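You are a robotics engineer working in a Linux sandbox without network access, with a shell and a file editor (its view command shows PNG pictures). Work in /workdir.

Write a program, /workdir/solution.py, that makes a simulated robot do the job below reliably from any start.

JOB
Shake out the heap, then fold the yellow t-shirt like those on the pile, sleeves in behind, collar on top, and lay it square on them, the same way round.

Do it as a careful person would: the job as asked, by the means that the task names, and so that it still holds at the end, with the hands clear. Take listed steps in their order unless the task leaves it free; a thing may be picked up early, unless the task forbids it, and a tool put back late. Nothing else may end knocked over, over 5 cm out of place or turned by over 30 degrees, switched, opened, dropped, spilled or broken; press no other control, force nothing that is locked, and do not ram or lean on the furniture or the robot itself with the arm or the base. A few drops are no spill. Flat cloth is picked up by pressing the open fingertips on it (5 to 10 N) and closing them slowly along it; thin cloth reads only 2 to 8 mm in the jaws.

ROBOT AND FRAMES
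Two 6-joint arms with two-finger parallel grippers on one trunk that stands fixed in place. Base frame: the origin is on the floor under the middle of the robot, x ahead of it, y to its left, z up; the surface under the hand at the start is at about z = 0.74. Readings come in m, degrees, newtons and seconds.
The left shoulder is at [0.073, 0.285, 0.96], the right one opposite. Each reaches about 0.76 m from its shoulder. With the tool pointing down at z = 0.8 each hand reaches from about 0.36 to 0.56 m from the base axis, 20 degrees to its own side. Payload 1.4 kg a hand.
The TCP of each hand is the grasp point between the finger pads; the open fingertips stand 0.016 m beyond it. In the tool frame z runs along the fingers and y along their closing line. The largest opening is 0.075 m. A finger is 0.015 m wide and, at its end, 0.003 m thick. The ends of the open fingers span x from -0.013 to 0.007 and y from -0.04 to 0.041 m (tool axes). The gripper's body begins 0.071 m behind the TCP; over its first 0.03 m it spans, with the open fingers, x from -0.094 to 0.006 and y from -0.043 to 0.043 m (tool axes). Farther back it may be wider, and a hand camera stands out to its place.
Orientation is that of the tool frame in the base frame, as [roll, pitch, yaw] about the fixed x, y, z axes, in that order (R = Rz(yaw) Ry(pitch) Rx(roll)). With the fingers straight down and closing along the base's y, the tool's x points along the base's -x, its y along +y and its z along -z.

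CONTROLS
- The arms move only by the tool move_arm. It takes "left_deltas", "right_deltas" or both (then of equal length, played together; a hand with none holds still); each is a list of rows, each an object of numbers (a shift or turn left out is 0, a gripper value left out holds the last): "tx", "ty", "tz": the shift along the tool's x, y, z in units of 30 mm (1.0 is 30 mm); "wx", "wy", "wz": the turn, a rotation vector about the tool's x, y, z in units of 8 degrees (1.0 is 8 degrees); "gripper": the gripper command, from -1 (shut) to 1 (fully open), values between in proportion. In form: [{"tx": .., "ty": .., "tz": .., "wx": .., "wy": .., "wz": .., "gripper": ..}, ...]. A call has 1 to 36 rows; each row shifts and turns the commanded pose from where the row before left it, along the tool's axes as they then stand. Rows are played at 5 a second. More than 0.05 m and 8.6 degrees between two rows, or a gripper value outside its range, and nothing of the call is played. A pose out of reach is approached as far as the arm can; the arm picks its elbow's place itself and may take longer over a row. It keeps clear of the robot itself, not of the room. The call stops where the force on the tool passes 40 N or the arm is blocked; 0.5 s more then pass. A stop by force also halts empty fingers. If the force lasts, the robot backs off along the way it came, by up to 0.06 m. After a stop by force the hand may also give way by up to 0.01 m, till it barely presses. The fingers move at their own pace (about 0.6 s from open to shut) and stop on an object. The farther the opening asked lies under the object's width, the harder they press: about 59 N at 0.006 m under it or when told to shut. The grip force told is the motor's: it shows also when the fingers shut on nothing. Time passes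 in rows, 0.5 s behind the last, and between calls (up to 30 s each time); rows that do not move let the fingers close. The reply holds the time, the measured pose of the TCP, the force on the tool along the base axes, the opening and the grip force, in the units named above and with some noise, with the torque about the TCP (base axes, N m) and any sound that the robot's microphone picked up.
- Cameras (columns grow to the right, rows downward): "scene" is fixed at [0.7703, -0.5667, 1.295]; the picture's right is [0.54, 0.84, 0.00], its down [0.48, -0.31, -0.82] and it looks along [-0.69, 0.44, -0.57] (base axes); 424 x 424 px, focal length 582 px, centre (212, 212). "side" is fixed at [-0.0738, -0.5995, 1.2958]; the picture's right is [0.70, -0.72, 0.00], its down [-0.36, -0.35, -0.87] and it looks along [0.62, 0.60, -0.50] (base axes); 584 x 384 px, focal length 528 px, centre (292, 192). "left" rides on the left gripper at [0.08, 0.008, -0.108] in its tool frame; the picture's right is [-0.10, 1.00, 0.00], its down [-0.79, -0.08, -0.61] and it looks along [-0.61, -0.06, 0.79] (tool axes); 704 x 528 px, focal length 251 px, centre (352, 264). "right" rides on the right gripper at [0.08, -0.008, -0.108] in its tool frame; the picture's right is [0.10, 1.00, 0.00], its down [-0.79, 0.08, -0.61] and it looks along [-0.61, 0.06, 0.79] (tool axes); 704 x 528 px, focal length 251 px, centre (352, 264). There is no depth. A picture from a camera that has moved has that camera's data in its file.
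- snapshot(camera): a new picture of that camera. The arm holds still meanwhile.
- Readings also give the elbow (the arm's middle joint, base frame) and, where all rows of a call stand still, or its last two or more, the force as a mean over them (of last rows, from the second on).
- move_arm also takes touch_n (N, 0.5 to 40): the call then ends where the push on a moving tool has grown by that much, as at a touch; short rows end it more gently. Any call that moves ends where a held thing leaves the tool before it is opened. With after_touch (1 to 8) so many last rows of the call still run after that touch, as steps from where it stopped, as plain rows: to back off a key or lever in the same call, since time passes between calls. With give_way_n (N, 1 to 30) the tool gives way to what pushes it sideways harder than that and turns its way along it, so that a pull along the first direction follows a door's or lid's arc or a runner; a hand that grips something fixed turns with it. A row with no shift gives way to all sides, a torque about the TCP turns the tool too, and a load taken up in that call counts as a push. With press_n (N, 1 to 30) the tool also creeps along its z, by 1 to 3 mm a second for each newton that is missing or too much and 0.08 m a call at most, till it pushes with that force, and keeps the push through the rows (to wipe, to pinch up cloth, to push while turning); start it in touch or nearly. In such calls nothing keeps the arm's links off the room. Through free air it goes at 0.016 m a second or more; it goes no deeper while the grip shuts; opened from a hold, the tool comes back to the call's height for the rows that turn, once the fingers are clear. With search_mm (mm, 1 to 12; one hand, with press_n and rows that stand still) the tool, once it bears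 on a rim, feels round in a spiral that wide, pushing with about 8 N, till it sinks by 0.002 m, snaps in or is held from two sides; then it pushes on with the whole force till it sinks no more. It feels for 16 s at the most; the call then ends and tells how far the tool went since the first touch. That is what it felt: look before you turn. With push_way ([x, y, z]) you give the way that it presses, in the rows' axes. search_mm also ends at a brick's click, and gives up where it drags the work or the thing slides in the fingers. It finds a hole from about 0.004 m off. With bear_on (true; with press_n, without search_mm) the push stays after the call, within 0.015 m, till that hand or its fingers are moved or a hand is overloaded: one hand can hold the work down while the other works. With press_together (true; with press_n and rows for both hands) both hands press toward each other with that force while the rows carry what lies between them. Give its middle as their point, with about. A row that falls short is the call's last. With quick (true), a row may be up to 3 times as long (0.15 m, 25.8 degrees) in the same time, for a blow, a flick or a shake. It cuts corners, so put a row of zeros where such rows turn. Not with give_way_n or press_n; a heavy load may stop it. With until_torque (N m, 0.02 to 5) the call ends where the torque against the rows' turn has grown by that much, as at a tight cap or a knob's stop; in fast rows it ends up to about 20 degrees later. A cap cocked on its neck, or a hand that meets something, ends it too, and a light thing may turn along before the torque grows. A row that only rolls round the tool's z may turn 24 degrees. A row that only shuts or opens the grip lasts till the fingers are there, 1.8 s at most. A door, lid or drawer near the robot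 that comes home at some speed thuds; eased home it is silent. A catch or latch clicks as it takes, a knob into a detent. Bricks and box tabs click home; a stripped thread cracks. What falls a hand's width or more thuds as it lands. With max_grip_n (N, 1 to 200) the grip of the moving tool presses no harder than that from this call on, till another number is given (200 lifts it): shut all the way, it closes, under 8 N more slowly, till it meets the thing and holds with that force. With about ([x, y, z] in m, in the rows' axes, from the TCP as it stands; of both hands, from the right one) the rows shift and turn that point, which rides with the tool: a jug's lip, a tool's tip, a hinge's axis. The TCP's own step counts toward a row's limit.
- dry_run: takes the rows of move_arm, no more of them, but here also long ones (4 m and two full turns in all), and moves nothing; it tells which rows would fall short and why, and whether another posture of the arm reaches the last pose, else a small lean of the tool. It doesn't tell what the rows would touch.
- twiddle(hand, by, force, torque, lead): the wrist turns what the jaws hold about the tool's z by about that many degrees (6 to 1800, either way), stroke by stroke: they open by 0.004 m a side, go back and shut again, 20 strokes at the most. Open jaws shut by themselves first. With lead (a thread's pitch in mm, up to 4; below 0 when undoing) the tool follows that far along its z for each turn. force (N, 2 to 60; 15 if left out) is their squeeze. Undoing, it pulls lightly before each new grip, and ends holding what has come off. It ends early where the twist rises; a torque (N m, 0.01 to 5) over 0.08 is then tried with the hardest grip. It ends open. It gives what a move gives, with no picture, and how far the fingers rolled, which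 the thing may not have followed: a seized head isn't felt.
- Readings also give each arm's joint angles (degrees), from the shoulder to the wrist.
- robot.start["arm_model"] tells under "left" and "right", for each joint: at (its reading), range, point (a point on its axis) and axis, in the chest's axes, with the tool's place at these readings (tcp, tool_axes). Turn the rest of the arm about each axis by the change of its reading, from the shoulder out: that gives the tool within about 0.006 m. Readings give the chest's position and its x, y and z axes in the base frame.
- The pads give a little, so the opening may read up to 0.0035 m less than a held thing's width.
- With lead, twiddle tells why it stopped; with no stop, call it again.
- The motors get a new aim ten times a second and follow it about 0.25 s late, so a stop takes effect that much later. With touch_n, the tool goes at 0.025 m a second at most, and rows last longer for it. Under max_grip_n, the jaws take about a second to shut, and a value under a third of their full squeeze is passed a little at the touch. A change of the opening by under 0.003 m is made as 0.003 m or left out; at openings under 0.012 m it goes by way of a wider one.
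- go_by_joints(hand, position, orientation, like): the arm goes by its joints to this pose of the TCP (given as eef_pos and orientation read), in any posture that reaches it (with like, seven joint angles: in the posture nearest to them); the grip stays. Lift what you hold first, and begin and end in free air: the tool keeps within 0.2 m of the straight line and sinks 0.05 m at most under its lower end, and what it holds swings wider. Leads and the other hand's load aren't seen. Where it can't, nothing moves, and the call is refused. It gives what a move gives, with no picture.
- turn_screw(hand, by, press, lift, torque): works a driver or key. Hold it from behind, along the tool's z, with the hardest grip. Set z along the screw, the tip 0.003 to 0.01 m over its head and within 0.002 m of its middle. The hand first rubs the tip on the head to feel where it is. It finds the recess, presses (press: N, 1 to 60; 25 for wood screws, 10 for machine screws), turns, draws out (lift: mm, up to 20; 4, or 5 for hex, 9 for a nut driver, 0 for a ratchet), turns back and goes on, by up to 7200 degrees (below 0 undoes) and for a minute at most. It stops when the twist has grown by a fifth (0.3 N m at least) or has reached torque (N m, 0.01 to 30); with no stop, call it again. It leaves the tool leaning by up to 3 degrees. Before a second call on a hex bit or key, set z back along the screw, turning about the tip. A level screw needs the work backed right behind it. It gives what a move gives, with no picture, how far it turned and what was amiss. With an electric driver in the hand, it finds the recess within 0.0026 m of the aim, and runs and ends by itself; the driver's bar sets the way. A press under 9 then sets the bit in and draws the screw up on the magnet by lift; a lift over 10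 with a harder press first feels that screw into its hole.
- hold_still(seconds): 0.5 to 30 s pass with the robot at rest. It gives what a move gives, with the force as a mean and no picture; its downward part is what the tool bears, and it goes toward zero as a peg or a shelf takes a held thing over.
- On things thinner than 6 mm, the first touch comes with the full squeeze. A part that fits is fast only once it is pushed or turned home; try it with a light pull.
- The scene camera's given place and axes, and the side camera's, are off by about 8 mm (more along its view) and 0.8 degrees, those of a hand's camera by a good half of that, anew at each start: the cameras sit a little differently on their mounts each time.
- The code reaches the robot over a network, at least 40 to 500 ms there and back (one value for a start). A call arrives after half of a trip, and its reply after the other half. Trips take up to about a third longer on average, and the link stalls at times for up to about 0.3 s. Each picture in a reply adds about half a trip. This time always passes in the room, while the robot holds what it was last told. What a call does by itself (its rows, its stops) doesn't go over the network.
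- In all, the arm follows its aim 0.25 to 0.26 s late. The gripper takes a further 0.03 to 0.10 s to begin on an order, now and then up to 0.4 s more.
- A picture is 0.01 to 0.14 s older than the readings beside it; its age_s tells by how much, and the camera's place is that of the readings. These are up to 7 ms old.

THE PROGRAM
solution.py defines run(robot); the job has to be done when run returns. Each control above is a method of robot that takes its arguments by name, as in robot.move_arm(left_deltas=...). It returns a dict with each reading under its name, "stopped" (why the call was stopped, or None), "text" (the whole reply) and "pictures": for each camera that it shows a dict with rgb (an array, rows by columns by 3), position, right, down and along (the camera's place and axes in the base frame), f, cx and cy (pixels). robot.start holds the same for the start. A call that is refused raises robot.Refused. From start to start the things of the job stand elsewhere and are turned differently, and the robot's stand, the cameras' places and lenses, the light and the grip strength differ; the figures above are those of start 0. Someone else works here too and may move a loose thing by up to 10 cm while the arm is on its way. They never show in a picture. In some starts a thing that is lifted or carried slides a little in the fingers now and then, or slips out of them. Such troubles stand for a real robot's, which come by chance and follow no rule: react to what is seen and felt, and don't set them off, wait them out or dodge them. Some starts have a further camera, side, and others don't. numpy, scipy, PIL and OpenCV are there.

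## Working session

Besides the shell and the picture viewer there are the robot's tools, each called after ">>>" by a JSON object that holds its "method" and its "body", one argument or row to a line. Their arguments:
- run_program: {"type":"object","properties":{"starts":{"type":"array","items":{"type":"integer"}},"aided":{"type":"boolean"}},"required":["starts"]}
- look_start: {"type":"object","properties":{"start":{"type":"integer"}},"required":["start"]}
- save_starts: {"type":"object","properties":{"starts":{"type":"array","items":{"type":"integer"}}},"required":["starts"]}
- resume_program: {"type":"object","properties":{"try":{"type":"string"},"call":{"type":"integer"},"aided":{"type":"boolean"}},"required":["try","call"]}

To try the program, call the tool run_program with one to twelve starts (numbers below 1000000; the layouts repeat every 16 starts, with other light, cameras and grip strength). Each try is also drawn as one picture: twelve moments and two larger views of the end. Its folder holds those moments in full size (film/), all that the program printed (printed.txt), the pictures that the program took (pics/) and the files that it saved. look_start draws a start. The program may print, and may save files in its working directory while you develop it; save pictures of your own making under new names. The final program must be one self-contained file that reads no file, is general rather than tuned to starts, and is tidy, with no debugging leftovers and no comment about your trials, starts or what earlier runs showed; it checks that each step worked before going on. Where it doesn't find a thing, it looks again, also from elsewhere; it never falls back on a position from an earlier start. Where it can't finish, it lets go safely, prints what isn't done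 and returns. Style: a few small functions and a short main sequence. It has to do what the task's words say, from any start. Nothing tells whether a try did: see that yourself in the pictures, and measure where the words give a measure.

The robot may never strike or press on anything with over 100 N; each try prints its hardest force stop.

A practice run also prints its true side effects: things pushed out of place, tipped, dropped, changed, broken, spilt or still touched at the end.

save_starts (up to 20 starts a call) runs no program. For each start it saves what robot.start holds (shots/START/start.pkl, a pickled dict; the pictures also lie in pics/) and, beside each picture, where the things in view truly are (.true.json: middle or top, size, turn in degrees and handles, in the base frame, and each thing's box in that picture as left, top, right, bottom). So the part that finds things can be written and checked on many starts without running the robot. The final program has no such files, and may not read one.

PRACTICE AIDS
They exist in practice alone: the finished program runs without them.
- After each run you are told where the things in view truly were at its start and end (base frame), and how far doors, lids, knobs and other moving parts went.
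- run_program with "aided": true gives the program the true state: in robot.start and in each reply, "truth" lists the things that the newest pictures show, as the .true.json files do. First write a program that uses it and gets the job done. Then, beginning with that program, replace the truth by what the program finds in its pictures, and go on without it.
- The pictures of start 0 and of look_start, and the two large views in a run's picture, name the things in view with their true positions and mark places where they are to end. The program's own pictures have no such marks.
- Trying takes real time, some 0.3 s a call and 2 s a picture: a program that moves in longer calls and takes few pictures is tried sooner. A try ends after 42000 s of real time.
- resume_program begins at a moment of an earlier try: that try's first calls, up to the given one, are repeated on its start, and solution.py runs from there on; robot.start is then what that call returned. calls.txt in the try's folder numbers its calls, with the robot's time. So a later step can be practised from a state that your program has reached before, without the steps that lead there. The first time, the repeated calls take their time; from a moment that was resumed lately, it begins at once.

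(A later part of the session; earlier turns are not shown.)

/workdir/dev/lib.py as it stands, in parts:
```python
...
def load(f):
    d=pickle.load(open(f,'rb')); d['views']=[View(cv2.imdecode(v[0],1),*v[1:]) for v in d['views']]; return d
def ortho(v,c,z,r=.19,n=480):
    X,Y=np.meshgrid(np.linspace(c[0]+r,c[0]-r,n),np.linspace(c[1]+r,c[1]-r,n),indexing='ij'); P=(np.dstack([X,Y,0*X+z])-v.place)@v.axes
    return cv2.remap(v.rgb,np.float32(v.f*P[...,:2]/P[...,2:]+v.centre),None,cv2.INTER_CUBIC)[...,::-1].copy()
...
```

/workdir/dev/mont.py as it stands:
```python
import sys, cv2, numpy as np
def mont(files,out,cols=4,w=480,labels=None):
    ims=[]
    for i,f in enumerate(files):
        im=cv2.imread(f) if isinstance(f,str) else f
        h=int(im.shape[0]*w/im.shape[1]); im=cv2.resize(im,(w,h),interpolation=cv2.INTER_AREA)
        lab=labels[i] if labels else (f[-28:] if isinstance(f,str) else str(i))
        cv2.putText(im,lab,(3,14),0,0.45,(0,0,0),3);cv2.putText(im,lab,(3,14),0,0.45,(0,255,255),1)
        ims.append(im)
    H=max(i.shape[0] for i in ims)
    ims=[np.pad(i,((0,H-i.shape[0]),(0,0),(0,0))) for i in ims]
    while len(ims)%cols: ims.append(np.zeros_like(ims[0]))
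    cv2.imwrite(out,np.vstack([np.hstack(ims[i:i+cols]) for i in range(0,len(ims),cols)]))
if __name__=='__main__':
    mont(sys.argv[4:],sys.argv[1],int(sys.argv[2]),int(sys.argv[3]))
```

```bash
cd /workdir; for d in runs/048*; do grep -B10 -E "hold_still" $d/calls.txt | awk -v d=${d##*start} '/snapshot/{s=""} !/snapshot/&&!/--/{s=s" "sprintf("%.0f",$2-t)} {t=$2} /hold_still/{print d,$1,s}'; done; cd dev; cat > t5.py <<'E'
from lib import *
ims=[];labs=[]
for f in sorted(glob.glob('/workdir/runs/%s*/d0*.pkl'%sys.argv[1])):
    D=load(f); c=D['truth']['centre']
    for v in D['views']:
        im=ortho(v,c,c[2]+.003,.23 if c[2]<.77 else .16,640); r=.23 if c[2]<.77 else .16
        for p,k in zip(D['truth']['own_corners'],[(255,0,0),(255,200,0),(0,0,255),(255,0,255)]): cv2.circle(im,(int(320-(p[1]-c[1])/r*320),int(320-(p[0]-c[0])/r*320)),4,k,-1)
        ims.append(im); labs.append('')
mont(ims,'m1.png',3,500,labs)
E
python3 t5.py 050
```

```text
76 137  9 1 16 22 22 1 2 3 2
76 235  6 1 4 1
76 342  9 1 11 1 2 3 2
77 180  9 1 11 1 3 4 2
78 121  9 1 11 17 17 1 2 3 2
78 165  4 7 1 3 1
78 335  9 1 11 1 2 3 2
79 496  9 1 11 8 23 1 2 3 2
79 977  9 1 11 17 12 1 2 3 2
80 235  7 1 11 1 3 4 2
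81 194  9 1 12 1 2 3 2
82 312  9 1 11 1 3 3 2
83 410  9 1 11 1 2 3 2
84 364  9 1 11 1 2 3 2
85 578  9 1 12 12 1 3 4 2
85 853  9 1 12 18 22 1 3 4 2
86 135  10 1 11 12 1 2 4 2
87 229  7 1 20 1 2 4 2
```

View /workdir/dev/m1.png

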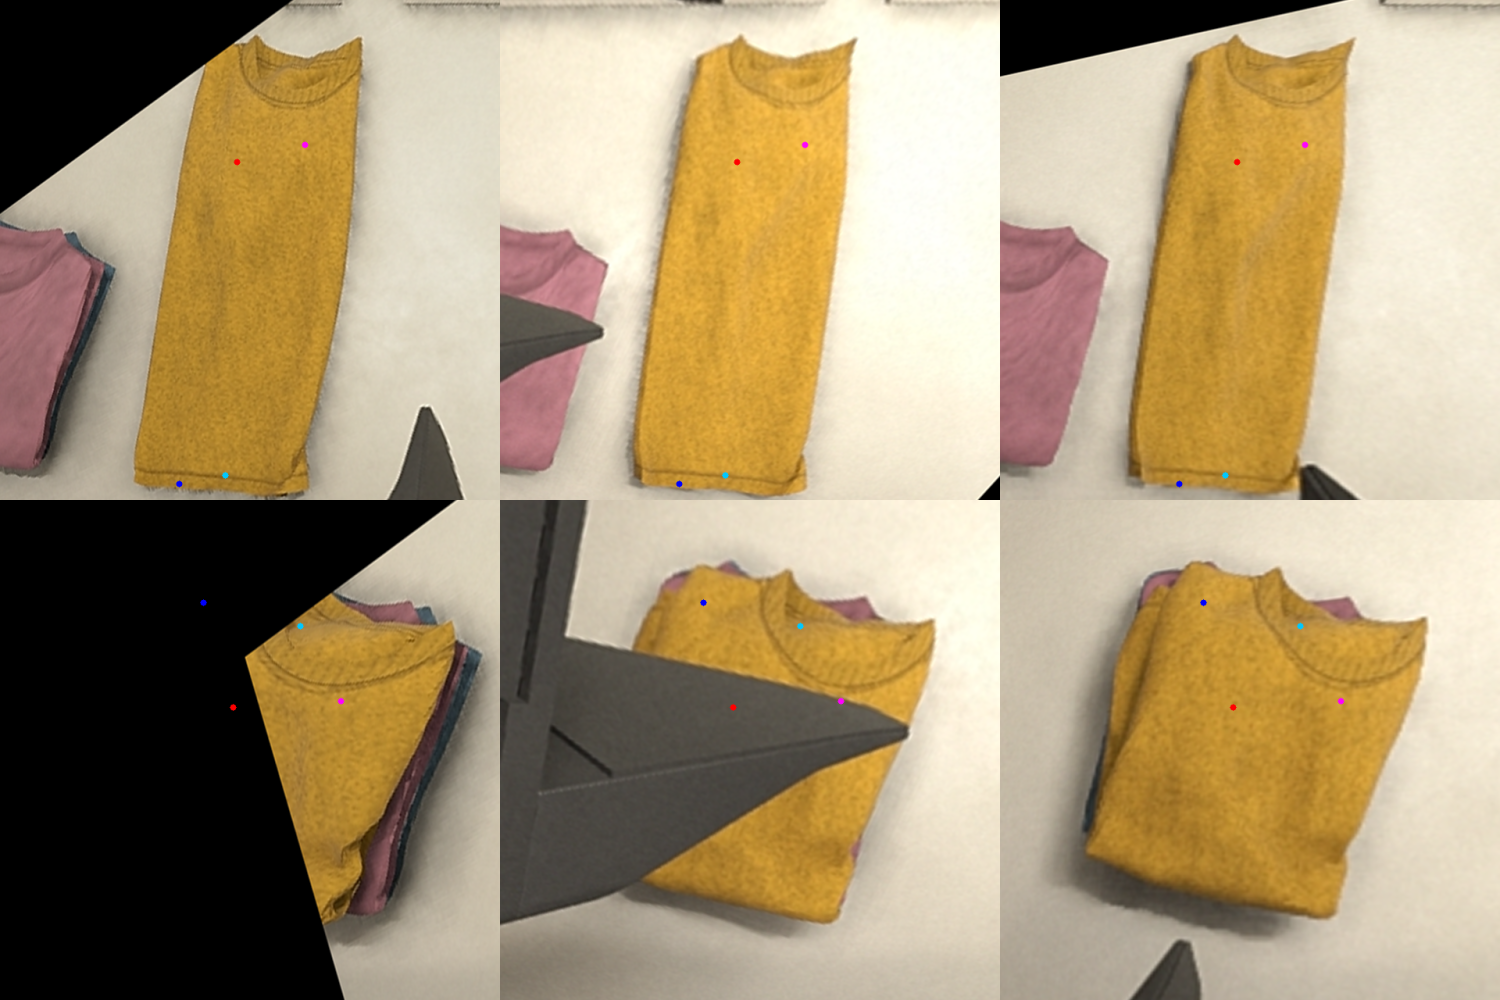

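```bash
cd /workdir; ls; ls src dev; wc -l src/*
```

```text
calls.pkl
dev
final.py
log.txt
mk.sh
old
pics
runs
shots
solution.py
src
start0
dev:
abc.py
acc.py
ba.py
ba0.pkl
ba1.pkl
ba10.pkl
ba11.pkl
ba2.pkl
ba3.pkl
ba4.pkl
ba5.pkl
ba6.pkl
ba7.pkl
ba8.pkl
ba9.pkl
base.py
bias.py
brief.sh
calls.py
chain.py
chain2.py
choose.py
cuff.py
dbg.py
depth.py
dry.py
dry.sh
dry2.py
dry3.py
edit.py
exp10.py
exp11.py
exp2.py
exp3.py
exp4.py
exp5.py
exp6.py
exp7.py
exp8.py
exp9.py
exp_cal.py
face.py
face2.py
faces.pkl
fin.py
fitarm.py
fitarm2.py
fitbody.py
fitbody2.py
fitm.py
flats.py
flow.sh
hires.py
hull.py
land.py
lastcall.py
lean.py
lib.py
m1.png
m2.png
mont.py
neat.py
neck.py
o.png
opc.py
ortho0.py
peek.py
pile.py
rebuild.py
res.sh
rows.pkl
rowsdata.py
seq.py
show.py
solution_048.py
src_046
src_047
src_048
src_ctx5
src_ctx6
src_ctx8
src_ctx9
states.py
stops.py
strips.pkl
strips.py
strips2.py
t1.py
t2.py
t3.py
t4.py
t5.py
t6.py
t7.py
tcal.py
tips.py
tips2.py
tips3.py
top.log
tri.py
trunk.py
variant.txt
viewsearch.py
widths.py
zoom.py

src:
a_head.py
b_arm.py
c_calib.py
d_see.py
e_scene.py
f_handle.py
g_job.py
h_main.py
   16 src/a_head.py
  209 src/b_arm.py
   84 src/c_calib.py
  164 src/d_see.py
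  207 src/e_scene.py
  183 src/f_handle.py
  307 src/g_job.py
   13 src/h_main.py
 1183 total
```

```bash
cd /workdir; cat src/g_job.py
```

```text
# ---------------------------------------------------------------- the steps of the job
# Each step is told how often it has just failed, and then pinches at a somewhat different place.

DIAGONAL, HANGING_HEIGHT = 0.485, 0.53


def corner(mask, score, inset):
    """A place just inside the cloth's edge where the score is highest."""
    points = MAP[mask]
    if len(points) < 50:
        raise Interrupted("the cloth is not in sight")
    tip = points[score(points).argmax()]
    return tip + inset * unit(points[abs(points - tip) < 0.04].mean() - tip + 1e-9)


def trailing_end(rig, scene, hand, inset=0):
    """The left end of the cloth, in a new picture of this hand's camera."""
    view = rig.see(hand)
    if inset: DUMP(rig, 'tip', [view])
    rgb, seen = table_map(view)
    return corner(largest_patch(yellow(rgb) & seen), lambda points: points.imag - 3 * scene.awkward(hand, points), inset)


def take_trailing_end(rig, scene, hand):
    """Pinch the left end of the cloth."""
    above = {hand: rig.pose[hand], **openings([hand], WIDE_OPEN)}
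    for inset in (0.018, 0.026, 0.035):
        try:
            return pinch(rig, scene, {hand: trailing_end(rig, scene, hand, inset)}, opening=inset + 0.016)
        except Empty:
            LOG(rig, 'again')
            let_go(rig, scene, [hand])
            rig.move(above)
    raise Empty


def hang_and_trail(rig, scene, y):
    """Shake the shirt from the right hand and draw it down to the right, so that its lowest point trails; return how long it hung."""
    rig.move(raised({"right": rig.pose["right"]}, 0.04),
             {"right": [0.37, y - 0.15, max(1.05, rig.pose["right"][2]), 25, 0, 0], "speed": 0.35},
             {"right": [0.35, y - 0.1, 1.385, 82, 0, 0], "speed": 0.4}, quick=True)
    shake(rig, ["right"])
    rig.move({"right": [0.36, y, TABLE + HANGING_HEIGHT - 0.01, 60, 0, 0]},
             {"right": [0.34, y - 0.33, TABLE + 0.2, 30, 0, 0], "left": [0.27, y + 0.04, 0.985, 5, 0, 30], "left_opening": WIDE_OPEN})
    return HANGING_HEIGHT + trailing_end(rig, scene, "left").imag - y


def change_ends(rig, scene, y):
    """Let the right hand put down its end of the trailing cloth and take the other, which lies at this y."""
    rig.move({"right": [0.3, rig.pose["right"][1] - 0.1, TABLE + 0.08, 10, 0, 0], "left": PARKED["left"]})
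    let_go(rig, scene, ["right"])
    rig.move({"right": [0.26, y - 0.08, 0.985, 5, 0, 0], "right_opening": WIDE_OPEN, "speed": 0.35}, quick=True)
    take_trailing_end(rig, scene, "right")


def take_first_corner(rig, scene, failed, near):
    """Pinch a narrow part of the cloth with the right hand, near a given place if there is one; after a failure, elsewhere."""
    narrow = 1 - cv2.blur(np.float32(scene.shirt), (41, 41))

    def score(points):
        return (read_map(narrow, points) - 4 * abs(points - (near or points)) - 20 * scene.awkward("right", points)
                + 3 * failed * (points / towards(120 * failed)).real)

    rig.move({"left": PARKED["left"]})
    pinch(rig, scene, {"right": corner(scene.shirt, score, 0.018)}, opening=0.035)


def take_both_ends(rig, scene, place):
    """Let the left hand take the trailing end, and stretch the shirt between the hands."""
    take_trailing_end(rig, scene, "left")
    hold = Hold(rig, scene)
    hold.span = 0.38
    hold.move(*way_up(rig, scene, {"left": rig.pose["left"]}, (0.05, 0.1)), hold.step(place.at(0.16), place.way, TABLE + 0.46))
    hold.stretch(0.6)
    return hold


def shake_out(rig, scene, failed, sleeve):
    """Hang the shirt from a corner and take its lowest point, until the hands hold opposite corners; then spread it."""
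    place = scene.best_place([0.25j, -0.25j, 0.3 - 0.17j, 0.3 + 0.17j], 10,
                             {"left": [0.22j, -0.03 + 0.18j, 0.28 + 0.12j], "right": -0.01 - 0.22j}, 0.32 + 0.22j)
    y, long_enough = place.origin.imag + 0.17, DIAGONAL
    take_first_corner(rig, scene, failed, sleeve)
    for strict in [True] * 5 + [False] * 5:
        length = hang_and_trail(rig, scene, y)
        LOG(rig, 'length', round(length, 3))
        if length < (long_enough if strict else DIAGONAL - 0.015):
            change_ends(rig, scene, y + length - HANGING_HEIGHT)
            long_enough = DIAGONAL
            continue
        hold = take_both_ends(rig, scene, place)
        if hold.span > DIAGONAL - (0.01 if strict else 0.025):
            shake(rig, HANDS)
            return hold.lay(place, (0.32, 0.39), (0.015, 0.08, 0.2), (0, 0.012, 0.1))
        rig.move({"right": [0.37, y - 0.15, 1.25, 50, 0, 0]}, {"left_opening": WIDE_OPEN, "rows": 1}, {"left": PARKED["left"]})
        long_enough += 0.04
    raise Interrupted("the shirt does not shake out")


def spread_by_sleeves(rig, scene, failed, left, right, side):
    """Take this side's sleeve and the other shoulder, and lay the shirt out with its hem toward the robot."""
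    hem = np.array([0.155j, -0.155j]) - 0.04j * side
    touched = {"left": [hem[0] - 0.04, 0.02 + 0.16j, 0.26 + 0.24j], "right": [hem[1] - 0.04, 0.3 - 0.25j]}
    place = scene.best_place([*hem, 0.33 - 0.25j, 0.33 + 0.23j], 5, touched, 0.28 + 0.19j)
    hold = take(rig, scene, left, right, opening=0.036 + 0.005 * failed)
    hold.lift(place.at(0.13), place.way, TABLE + 0.52)
    hold.stretch(0.6)
    shake(rig, HANDS)
    hold.lay(place, (-0.02, 0.41), (0, 0.35, 0.2), (0.26, 0.09, 0.2), (0.28, 0.035, 0.1))


def hem_corner(scene, hand, hem):
    """A place on the hem, half a pinch in from its corner on this hand's side, or more if the pile is in the way."""
    side = 1j if hand == "left" else -1j
    end, outward = hem.at(HEM_END.real + side * HEM_END.imag), hem.way * unit(side - 1)
    tip = corner(scene.seen_by[hand], lambda points: (points / outward).real - 15 * abs(points - end) ** 2, 0)
    for along in np.arange(0.016, 0.05, 0.004):
        place = scene.edge_from(hand, scene.on_cloth(tip + hem.way * (0.02 - side * along)), -hem.way) + 0.01 * hem.way
        if read_map(scene.to_pile, place) > 0.028:
            break
    return place


def lay_flat(rig, scene, failed, left, right, way):
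    """Take both corners of the hem and lay the shirt out with its collar away from the robot."""
    shape = [-0.01 + 0.155j, -0.01 - 0.155j, 0.2 - 0.17j, 0.28 - 0.23j, 0.39 - 0.15j, 0.425 - 0.08j, 0.425 + 0.08j, 0.28 + 0.17j]
    place = scene.best_place(shape, 0, {"left": [0.01 + 0.145j, 0.015 + 0.09j], "right": [0.01 - 0.145j, 0.38 + 0.09j]}, 0.41 + 0.15j)
    hold = take(rig, scene, left + (0.005 - 0.015j) * failed * way, right + 0.005 * failed * way,
                closing=1j * way, opening=0.045, inward=0.015)
    hold.lift(place.at(0.18), place.way, TABLE + 0.55)
    hold.stretch(0.35, 0.015)
    shake(rig, HANDS)
    PEEK(rig, 'hemhang')
    hold.lay(place, (0.42, 0.44), (0.39, 0.37, 0.2), (0.04, 0.03, 0.2), (0, 0.012, 0.1))


def fold_sides(rig, scene, failed, shirt):
    """Lift the shirt by its left fold line and drape it right and back left, so that both sides go under."""
    left, right = (scene.edge_from("left", shirt.at(-0.32), side * shirt.way) for side in (1j, -1j))
    hem = scene.edge_from("left", left + (right - left) / 4, -shirt.way) + (np.arange(0.02, 0.08, 0.002) + 0.02 * failed) * shirt.way
    hem = hem[scene.awkward("left", hem).argmin()]
    shoulder = scene.edge_from("right", shirt.at(-0.12 + 0.083j), shirt.way) - (0.012 + 0.005 * failed) * shirt.way
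    place = scene.best_place([-0.03 + 0.09j, -0.03 - 0.09j, 0.4 - 0.09j, 0.4 + 0.09j], -10,
                             {"left": [0.09j, 0.18 + 0.09j], "right": [0.36 + 0.09j, 0.18 - 0.09j]}, -0.1j)
    hold = take(rig, scene, hem, shoulder, closing=1j * shirt.way, turning=place.way / shirt.way, opening=0.045)
    hold.lift(place.at(0.18 + 0.066j), 1j * place.way, TABLE + 0.37)
    hold.stretch(hold.span + 0.035, 0.012)

    def over(across, height, lean=0, speed=0.15):
        near, far = place.at(0.18 + np.array([-0.5, 0.5]) * hold.span + 1j * across)
        return hold.steps((near + far) / 2, 1j * unit(far - near), TABLE + height, lean, speed)

    half = np.array([0.076, 0.077])
    PEEK(rig, 'sidehang')
    hold.move(*over(0.15 - half, 0.15 + 2 * half, 0, 0.08), *over(-0.02 - half, 2 * half))
    hold.move(*over(0.02 - half, 2 * half - 0.005, 0, 0.1), *over(half - 0.03, 0.04, -30), *over(half, 0.012, -35, 0.06))
    let_go(rig, scene, HANDS)


def pat_down(rig, scene):
    """Press the shirt on the pile lightly along both its sides."""
    for along, across in itertools.product((-0.17, -0.1, -0.06), (0.055j, -0.055j)):
        pose = postures(rig, scene, {"left": scene.pile.at(along + across)}, PILE_TOP + 0.008, {"left": pointing(1j * scene.pile.way)})
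        above, = way_up(rig, scene, pose, (0.06,))
        rig.move(*travel(rig, scene, above, PINCH_OPENING), {**pose, "speed": 0.1}, {"rows": 3})
        rig.move(above)


def fold_onto_pile(rig, scene, failed, strip):
    """Lift the strip by its middle and lay it on the pile doubled, the collar's half on top."""
    pile, opening = scene.pile, 0.073
    left, right = (scene.edge_from(hand, strip.at(-HALF_LENGTH), side * strip.way) for hand, side in zip(HANDS, (1j, -1j)))
    middle, aside = (left + right) / 2, 1j * strip.way * (max(abs(left - right) / 2 - 0.03, 0.053) + 0.005 * failed)
    hold = take(rig, scene, middle + aside, middle - aside, closing=strip.way, turning=pile.way / strip.way,
                opening=opening, lean=32, thickness=0.0058)
    PEEK(rig, 'pinched')
    hold.span += 0.004
    hold.lean_in(6)
    length = HALF_LENGTH + 0.022 - opening / 2
    hold.lift(hold.middle, hold.way, PILE_TOP + length + 0.04)
    PEEK(rig, 'lifted')
    hold.move(*hold.steps(pile.at(0.015), pile.way, PILE_TOP + length + 0.03, 0, 0.15))
    rig.wait(1.0)
    PEEK(rig, 'halfhang')
    hold.move(*hold.steps(pile.at(0.015), pile.way, PILE_TOP + length + 0.005, 0, 0.06),
              *hold.steps(pile.at(0.031 - length), pile.way, PILE_TOP + 0.04, 15, 0.13),
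              *hold.steps(pile.at(0.011 - length), pile.way, PILE_TOP + 0.018, 15, 0.06))
    PEEK(rig, 'laid')
    let_go(rig, scene, HANDS)
    scene.look(rig)
    if on_pile(scene) is not None:
        pat_down(rig, scene)


def take_off_pile(rig, scene, failed, cloth):
    """Lift a badly laid shirt off the pile by its thickest part, to begin anew."""
    pinch(rig, scene, {"left": MAP.flat[distance_to(cloth).argmin()]}, height=PILE_TOP + 0.012 - 0.003 * failed)
    rig.move(raised({"left": rig.pose["left"]}, 0.15))
    put_down(rig, scene)


# ---------------------------------------------------------------- choosing the next step

PATIENCE, TIME_NEEDED = 3000, {take_off_pile: 1100, shake_out: 400}   # seconds for the whole job, and from these steps on


def on_pile(scene):
    """The map of the shirt if it lies on the pile, else None."""
    cloth = largest_patch(yellow(scene.at_height(PILE_TOP + 0.012)))
    if area(cloth & (scene.to_pile > 0.07)) < 0.003 < area(cloth):
        return cloth


def neat(scene, cloth, leeway):
    """Whether the shirt has the pile's edges and size, with nothing sticking out and the collar's front in the middle."""
    edge = scene.pile.own(outline(cloth)[0]) + HALF_LENGTH / 2
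    beyond = np.array([[edge.real.max(), edge.imag.max()], [-edge.real.min(), -edge.imag.min()]]) - PILE_SIZE / 2
    body = cv2.morphologyEx(np.uint8(cloth), cv2.MORPH_OPEN, disc(0.04)) > 0
    uncovered = pink(scene.at_height(PILE_TOP - 0.007)) & (scene.to_pile < 0.15)
    darkness, centre = neckline(scene.at_height(PILE_TOP + 0.025), scene.pile)
    off_middle = abs(scene.pile.own(centre).imag - scene.pile.own(MAP[cloth].mean()).imag)
    worst = max(abs(beyond).max(), abs(beyond.sum(0)).max(), off_middle, stray(outline(cloth), scene.pile, FOLDED) - 0.006)
    LOG(RIG[0], 'pile stray %.3f uncovered %.4f neck %.3f out %.3f' % (worst, area(uncovered), darkness, distance_to(body)[cloth].max()), np.round(scene.pile.own(centre), 3), beyond.ravel())
    return worst < leeway and distance_to(body)[cloth].max() < 0.015 and area(uncovered) < 0.002 and darkness > 0.037


def sleeve_grips(scene, top, side):
    """The handiest places at the end of this side's sleeve and on the other shoulder, the outer ones first."""
    cuff, shoulder = np.linspace(SLEEVE_END, CUFF_END, 6) - 0.005 - 0.016j, np.linspace(SHOULDER_END, NECK, 6)[:4] - 0.017
    for hand, line in zip(HANDS, (cuff, shoulder.conj()) if side > 0 else (shoulder, cuff.conj())):
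        places = np.array([scene.on_cloth(place) for place in top.at(line)])
        yield places[np.maximum(scene.awkward(hand, places) + 0.002 * np.arange(len(places)), 0.015).argmin()]


def handy(scene, grips):
    return all(scene.awkward(hand, place) < 0.05 for hand, place in zip(HANDS, grips))


def lies_flat(whole, hem, collar, lenient):
    """Whether both sides and the hem lie straight, with the collar at its full distance from the hem."""
    share, slack = (0.7, 0.025) if lenient else (0.78, 0.014)
    off = hem.own(collar)
    return whole.share > share and hem.share > share - 0.08 and abs(off.real) < slack and abs(off.imag) < 0.05


def possible_steps(scene, done):
    """The steps that suit the way the shirt lies after those done since its shaking, the one nearest to the end first."""
    edge, size = outline(scene.shirt), area(scene.shirt)
    strip, whole, hem = (match(edge, pattern, (-54, 55)) for pattern in (STRIP, FLAT, HEM))
    left_top, right_top = match(edge, LEFT_TOP, (-80, 40)), match(edge, RIGHT_TOP, (10, 100))
    LOG(RIG[0], 'area %.3f' % area(scene.shirt), *('%s %.2f %d' % (n, f.share, np.angle(f.way, deg=True)) for n, f in dict(whole=whole, near=hem, far=strip, top=left_top, other=right_top).items()), 'stray %.3f' % stray(edge, strip, STRIP))
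    if stray(edge, strip, STRIP) < 0.035:
        yield fold_onto_pile, strip._replace(origin=scene.edge_from("right", strip.at(-0.1), strip.way) + 0.011 * strip.way)

    collar = size > 0.105 and (scene.collar(whole) or scene.collar(hem))
    if collar and lies_flat(whole, hem, collar, done.count(lay_flat) > 1):
        yield fold_sides, Fit(collar, unit(collar - hem.at(HEM_END.real)), 1)

    top, sleeve = (left_top, SLEEVE_END) if left_top.share > right_top.share - 0.05 else (right_top, SLEEVE_END.conjugate())
    face_up = collar or (spread_by_sleeves in done and whole.share < 0.78) or (top.share > 0.62 and scene.collar(top))
    corners, just_spread = [hem_corner(scene, hand, hem) for hand in HANDS], spread_by_sleeves in done[-1:]
    if face_up and size > 0.076 and hem.share > (0.6 if just_spread else 0.85) and handy(scene, corners):
        yield lay_flat, *corners, hem.way

    shoulders, side, least_share = (left_top, 1, 0.62) if top is left_top or collar else (right_top, -1, 0.7)
    grips = list(sleeve_grips(scene, shoulders, side))
    if face_up and shoulders.share > least_share and fold_sides not in done and not just_spread and handy(scene, grips):
        yield spread_by_sleeves, *grips, side

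    # Hung from the sleeve that is on the right when its front is up, the shirt comes to lie front up.
    yield shake_out, top.at(SLEEVE_END.conjugate() if face_up else SLEEVE_END if top.share > 0.71 else sleeve)


def next_step(scene, done, failed=()):
    """The next step with its arguments, or None once the shirt lies square on the pile."""
    cloth = on_pile(scene)
    if cloth is not None:
        return None if neat(scene, cloth, 0.016 + 0.003 * min(done.count(fold_onto_pile), 3)) else (take_off_pile, cloth)
    since = list(itertools.takewhile(lambda step: step is not shake_out, done[::-1]))[::-1]
    if not done or take_off_pile in since:
        return shake_out, None
    return next(step for step in possible_steps(scene, since)
                if step[0] is shake_out or max(since.count(step[0]), failed.count(step[0])) < 3)


def work(rig, scene):
    """Look, do the step that suits what is seen, and look again; return whether the shirt ends square on the pile."""
    done, failed = [], []
    while len(failed) < 9:
        step = [None]
        try:
            if failed:
                put_down(rig, scene)
            scene.look(rig)
            DUMP(rig, 'after_%s' % ('%s!' % (failed[-1] and NAMES[failed[-1].__name__]) if failed else done and NAMES[done[-1].__name__] or None), scene.views)
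            step = next_step(scene, done, failed)
            if step is None or rig.reading["t"] + TIME_NEEDED.get(step[0], 0) > PATIENCE:
                return step is None
            if ENOUGH(rig, step[0]): break
            step[0](rig, scene, failed.count(step[0]) % 3, *step[1:])
            done, failed = done + [step[0]], []
        except Interrupted as reason:
            LOG(rig, 'INTERRUPTED', repr(reason))
            failed.append(step[0])
    return False
```

```bash
cd /workdir; cat src/f_handle.py; cat src/h_main.py; cat mk.sh; cat final.py
```

```text
# ---------------------------------------------------------------- handling cloth

PINCH_OPENING, THINNEST = 0.03, 0.0006


def openings(hands, width):
    return {hand + "_opening": width for hand in hands}


def axes_at(poses):
    return {hand: tool_at(hand, joints_for(hand, pose))[1] for hand, pose in poses.items()}


def way_up(rig, scene, poses, heights):
    """Poses straight above these, turned no more than need be."""
    places, axes = {hand: flat(pose) for hand, pose in poses.items()}, axes_at(poses)
    floor, way = max(pose[2] for pose in poses.values()), [poses]
    for height in heights:
        way.append(postures(rig, scene, places, floor + height, axes, way[-1]))
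    return way[1:]


def pushed_down(hand, pose, depth):
    """The command that presses straight down on something at this pose, given the way the joints yield."""
    out = unit(flat(pose) - flat(SHOULDER[hand]))
    return pose - depth * np.array([0.45 * out.real, 0.45 * out.imag, 1, 90, 0, 0])


def pressing(rig, hand):
    """The command with which a hand that touches presses with about 6 N; an arm gives the more, the farther it reaches."""
    pose = rig.pose[hand]
    give = max(0.01, 0.085 * abs(flat(pose) - flat(SHOULDER[hand])) ** 2)
    return pushed_down(hand, pose, np.clip(give - (rig.true_tool(hand)[0][2] - pose[2]), 0, 0.025))


def levelled(rig, hand):
    """The present command, turned so that both fingertips bear alike."""
    closing = rig.true_tool(hand)[1][:, 1]
    back = Rotation.from_rotvec(np.clip(closing[2], -0.06, 0.06) * np.cross([0, 0, 1], closing)).as_matrix()
    return pose_of(hand, rig.pose[hand][:3], back @ axes_at(rig.pose)[hand])


def gather(rig, slides, opening, thickness):
    """Close the pressed fingertips along the cloth; spread it out and try again if too few layers came with it."""
    pressed = {hand: levelled(rig, hand) for hand in slides}

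    def closed_to(width):
        sliding = {hand: pressed[hand] + (1 - width / opening) * slides[hand] for hand in slides}
        return {**raised(sliding, 0.05 * width), **openings(slides, width), "rows": 2}

    for again in range(3):
        rig.move(*map(closed_to, [0.035, opening] if again else []),
                 *map(closed_to, np.linspace(opening, 0.013, round(opening / 0.01))), {**closed_to(0), "rows": 1}, {"rows": 2})
        LOG(rig, 'shut', [(h, rig.width(h)) for h in slides])
        if min(map(rig.width, slides)) >= thickness:
            return


def pinch(rig, scene, places, closing=None, turning=1, opening=PINCH_OPENING, inward=0, lean=0, height=TABLE, thickness=0):
    """Press the open fingertips on the cloth and close them along it; two hands may lean and slide toward each other."""
    wanted, ends, middle = {}, {}, np.mean(list(places.values()))
    for hand, place in places.items():
        natural, to_other = 1j * unit(place - flat(SHOULDER[hand])), unit(middle - place + 1e-9)
        way = closing or natural
        wanted[hand] = pointing(way * np.sign((way * np.sqrt(turning + 0j) / natural).real), lean * to_other)
        ends[hand] = place + inward * to_other
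    poses = raised(postures(rig, scene, places, height - 0.008, wanted), 0.008)
    shut = postures(rig, scene, ends, height, axes_at(poses), poses) if inward else poses
    top, *way_down = way_up(rig, scene, poses, (0.012, 0.04, 0.08, 0.12))[::-1]
    rig.move(*travel(rig, scene, top, opening), *way_down,
             {**{hand: pushed_down(hand, poses[hand], 0.009) for hand in places}, "rows": 2})
    LOG(rig, 'pressed', {h: (round((rig.true_tool(h)[0][2] - rig.pose[h][2]) * 1e3, 1), rig.reading[h + '_wrist_force'][2], poses[h].round(3).tolist()) for h in places})
    rig.move({hand: pressing(rig, hand) for hand in places})
    LOG(rig, 'level', {h: (round(73 * rig.true_tool(h)[1][2, 1], 1), rig.reading[h + '_wrist_force'][2]) for h in places})
    gather(rig, {hand: shut[hand] - poses[hand] for hand in places}, opening, thickness)
    rig.move(shut)
    check_hold(rig, places, 0.0012)


def check_hold(rig, hands, thinnest=THINNEST):
    if min(rig.width(hand) for hand in hands) < thinnest:
        raise Empty


def let_go(rig, scene, hands):
    """Open the fingers and lift them out of the cloth."""
    here = {hand: rig.pose[hand] for hand in hands}
    rig.move({**raised(here, 0.002), **openings(hands, PINCH_OPENING), "rows": 1}, {"rows": 2},
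             *way_up(rig, scene, here, (0.015, 0.035, 0.07, 0.105, 0.14)))


def shake(rig, hands):
    top = {hand: rig.pose[hand] for hand in hands}
    rig.move(*[raised(top, -0.11), {}, top, {}] * 2, quick=True)
    check_hold(rig, hands)


class Hold:
    """Both hands holding the cloth. Its way points across the line between them, with the left hand on the left."""

    def __init__(self, rig, scene):
        self.rig, self.scene, self.poses = rig, scene, rig.pose
        left, right = (flat(rig.pose[hand]) for hand in HANDS)
        self.middle, self.way, self.span = (left + right) / 2, unit(left - right) / 1j, abs(left - right)
        self.height, self.lean = rig.pose["right"][2], 0
        self.twist = {hand: unit(flat(axes[:, 1])) / self.way for hand, axes in axes_at(rig.pose).items()}
        self.sideways = dict.fromkeys(HANDS, 0)

    def lean_in(self, degrees):
        """From now on, point the fingers this much farther toward each other than they are."""
        for (hand, axes), side in zip(axes_at(self.poses).items(), (-1, 1)):
            self.sideways[hand] = np.degrees(np.arcsin((flat(axes[:, 2]) / self.way).imag)) + side * degrees

    def step(self, middle, way, height, lean=0):
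        self.middle, self.way, self.height, self.lean = middle, way, height, lean
        places = {"left": middle + 0.5j * way * self.span, "right": middle - 0.5j * way * self.span}
        wanted = {hand: pointing(way * self.twist[hand], way * (lean + 1j * self.sideways[hand])) for hand in HANDS}
        self.poses = postures(self.rig, self.scene, places, height, wanted, self.poses)
        return self.poses

    def steps(self, middle, way, height, lean=0, speed=0.22):
        """Steps of one row each along a straight line; they keep the span while the hands turn."""
        start, first, low, leaning = self.middle, self.way, self.height, self.lean
        angle = np.angle(way / first, deg=True)
        count = int(max(abs(angle) / 7, np.hypot(abs(middle - start), np.abs(height - low).max()) / (0.2 * speed))) + 1
        return [self.step(start + part * (middle - start), first * towards(part * angle), low + part * (height - low),
                          leaning + part * (lean - leaning)) for part in np.arange(1, count + 1) / count]

    def move(self, *steps, quick=False):
        self.rig.move(*steps, quick=quick)
        check_hold(self.rig, HANDS)

    def lift(self, middle, way, height):
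        self.move(*self.steps(self.middle, self.way, self.height + 0.085), *self.steps(middle, way, height))

    def stretch(self, most, by=0.025):
        """Part the hands until the cloth between them is taut."""
        while self.span < most:
            self.span += by
            self.move(self.step(self.middle, self.way, self.height))
            pull = flat(np.subtract(self.rig.reading["right_wrist_force"], self.rig.reading["left_wrist_force"])) / 2
            reached = abs(flat(self.rig.true_tool("left")[0] - self.rig.true_tool("right")[0]))
            LOG(self.rig, 'stretch', round(self.span, 3), round(reached, 3), round((pull / self.way).imag, 1))
            if (pull / self.way).imag > 3:
                self.span = reached - 0.003
                self.move(self.step(self.middle, self.way, self.height))
                return

    def lay(self, place, above, *path):
        """Draw the hanging cloth down onto the table so that it trails behind the hands, by way of (ahead, height) points."""
        self.move(*self.steps(place.at(above[0]), place.way, TABLE + above[1]), {"rows": 2})
        self.move(*(step for ahead, height, speed in path
                    for step in self.steps(place.at(ahead), place.way, TABLE + height, 20 - 45 * height, speed)))
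        PEEK(self.rig, 'low')
        let_go(self.rig, self.scene, HANDS)


def take(rig, scene, left, right, **manner):
    pinch(rig, scene, {"left": left, "right": right}, **manner)
    return Hold(rig, scene)


def back_off(rig, scene):
    """Move the hands up, apart and toward the middle of their reach."""
    places = {hand: flat(pose) + np.clip(0.35 - pose[0], -0.03, 0.03) + 0.04j * (hand == "left") for hand, pose in rig.pose.items()}
    heights = [pose[2] + np.clip(1.1 - pose[2], -0.03, 0.12) for pose in rig.pose.values()]
    rig.move(postures(rig, scene, places, heights, axes_at(rig.pose), rig.pose))


def put_down(rig, scene):
    """Lower whatever hangs from the hands onto the free table, and let go."""
    holding = [hand for hand in HANDS if THINNEST <= rig.width(hand) < 0.012 and rig.pose[hand][2] > TABLE + 0.12][-1:]
    rig.move({**openings(set(HANDS) - set(holding), 0.04), "rows": 1}, {"rows": 2})
    back_off(rig, scene)
    for hand in holding:
        free = scene.best_place(0.12 + 0.15 * towards(np.arange(0, 360, 45)), 0, dict.fromkeys(HANDS, 0.12), 0.15 - 0.1j).at(0.12)
        rig.move(*travel(rig, scene, {other: PARKED[other] for other in HANDS if other != hand}, 0.04))
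        rig.move({hand: [*rig.pose[hand][:2], TABLE + 0.5, 50, 0, 0]},
                 {hand: [free.real + 0.03, free.imag - 0.06, TABLE + 0.5, 60, 0, 0]},
                 {hand: [free.real, free.imag + 0.03, TABLE + 0.06, 35, 0, 0]})
        let_go(rig, scene, holding)


def run(robot):
    rig, scene = Rig(robot), Scene()
    try:
        calibrate(rig)
        if work(rig, scene):
            return
        put_down(rig, scene)
    except (Interrupted, robot.Refused) as reason:
        print("Stopped:", reason)
        robot.move_arm(**{hand + "_deltas": [{"gripper": 1.0}] for hand in HANDS})
    print("Not done: the yellow t-shirt does not lie neatly folded on the pile.")
#!/bin/sh
cd /workdir; cat src/[a-g]_*.py dev/dbg.py dev/$1.py > solution.py
"""Build the tidy solution.py from src (dev hooks stripped)."""
import glob,re,sys
s=''.join(open(f).read() for f in sorted(glob.glob('/workdir/src/[a-h]_*.py')))
s=''.join(l for l in s.splitlines(True) if not re.search(r'\b(LOG|DUMP|PEEK|WHERE|ENOUGH)\(',l))
s=s.replace('Refused as refusal:','Refused:').replace('except Interrupted as reason:','except Interrupted:')
compile(s,'solution.py','exec')
open(sys.argv[1] if len(sys.argv)>1 else '/workdir/solution.py','w').write(s)
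```

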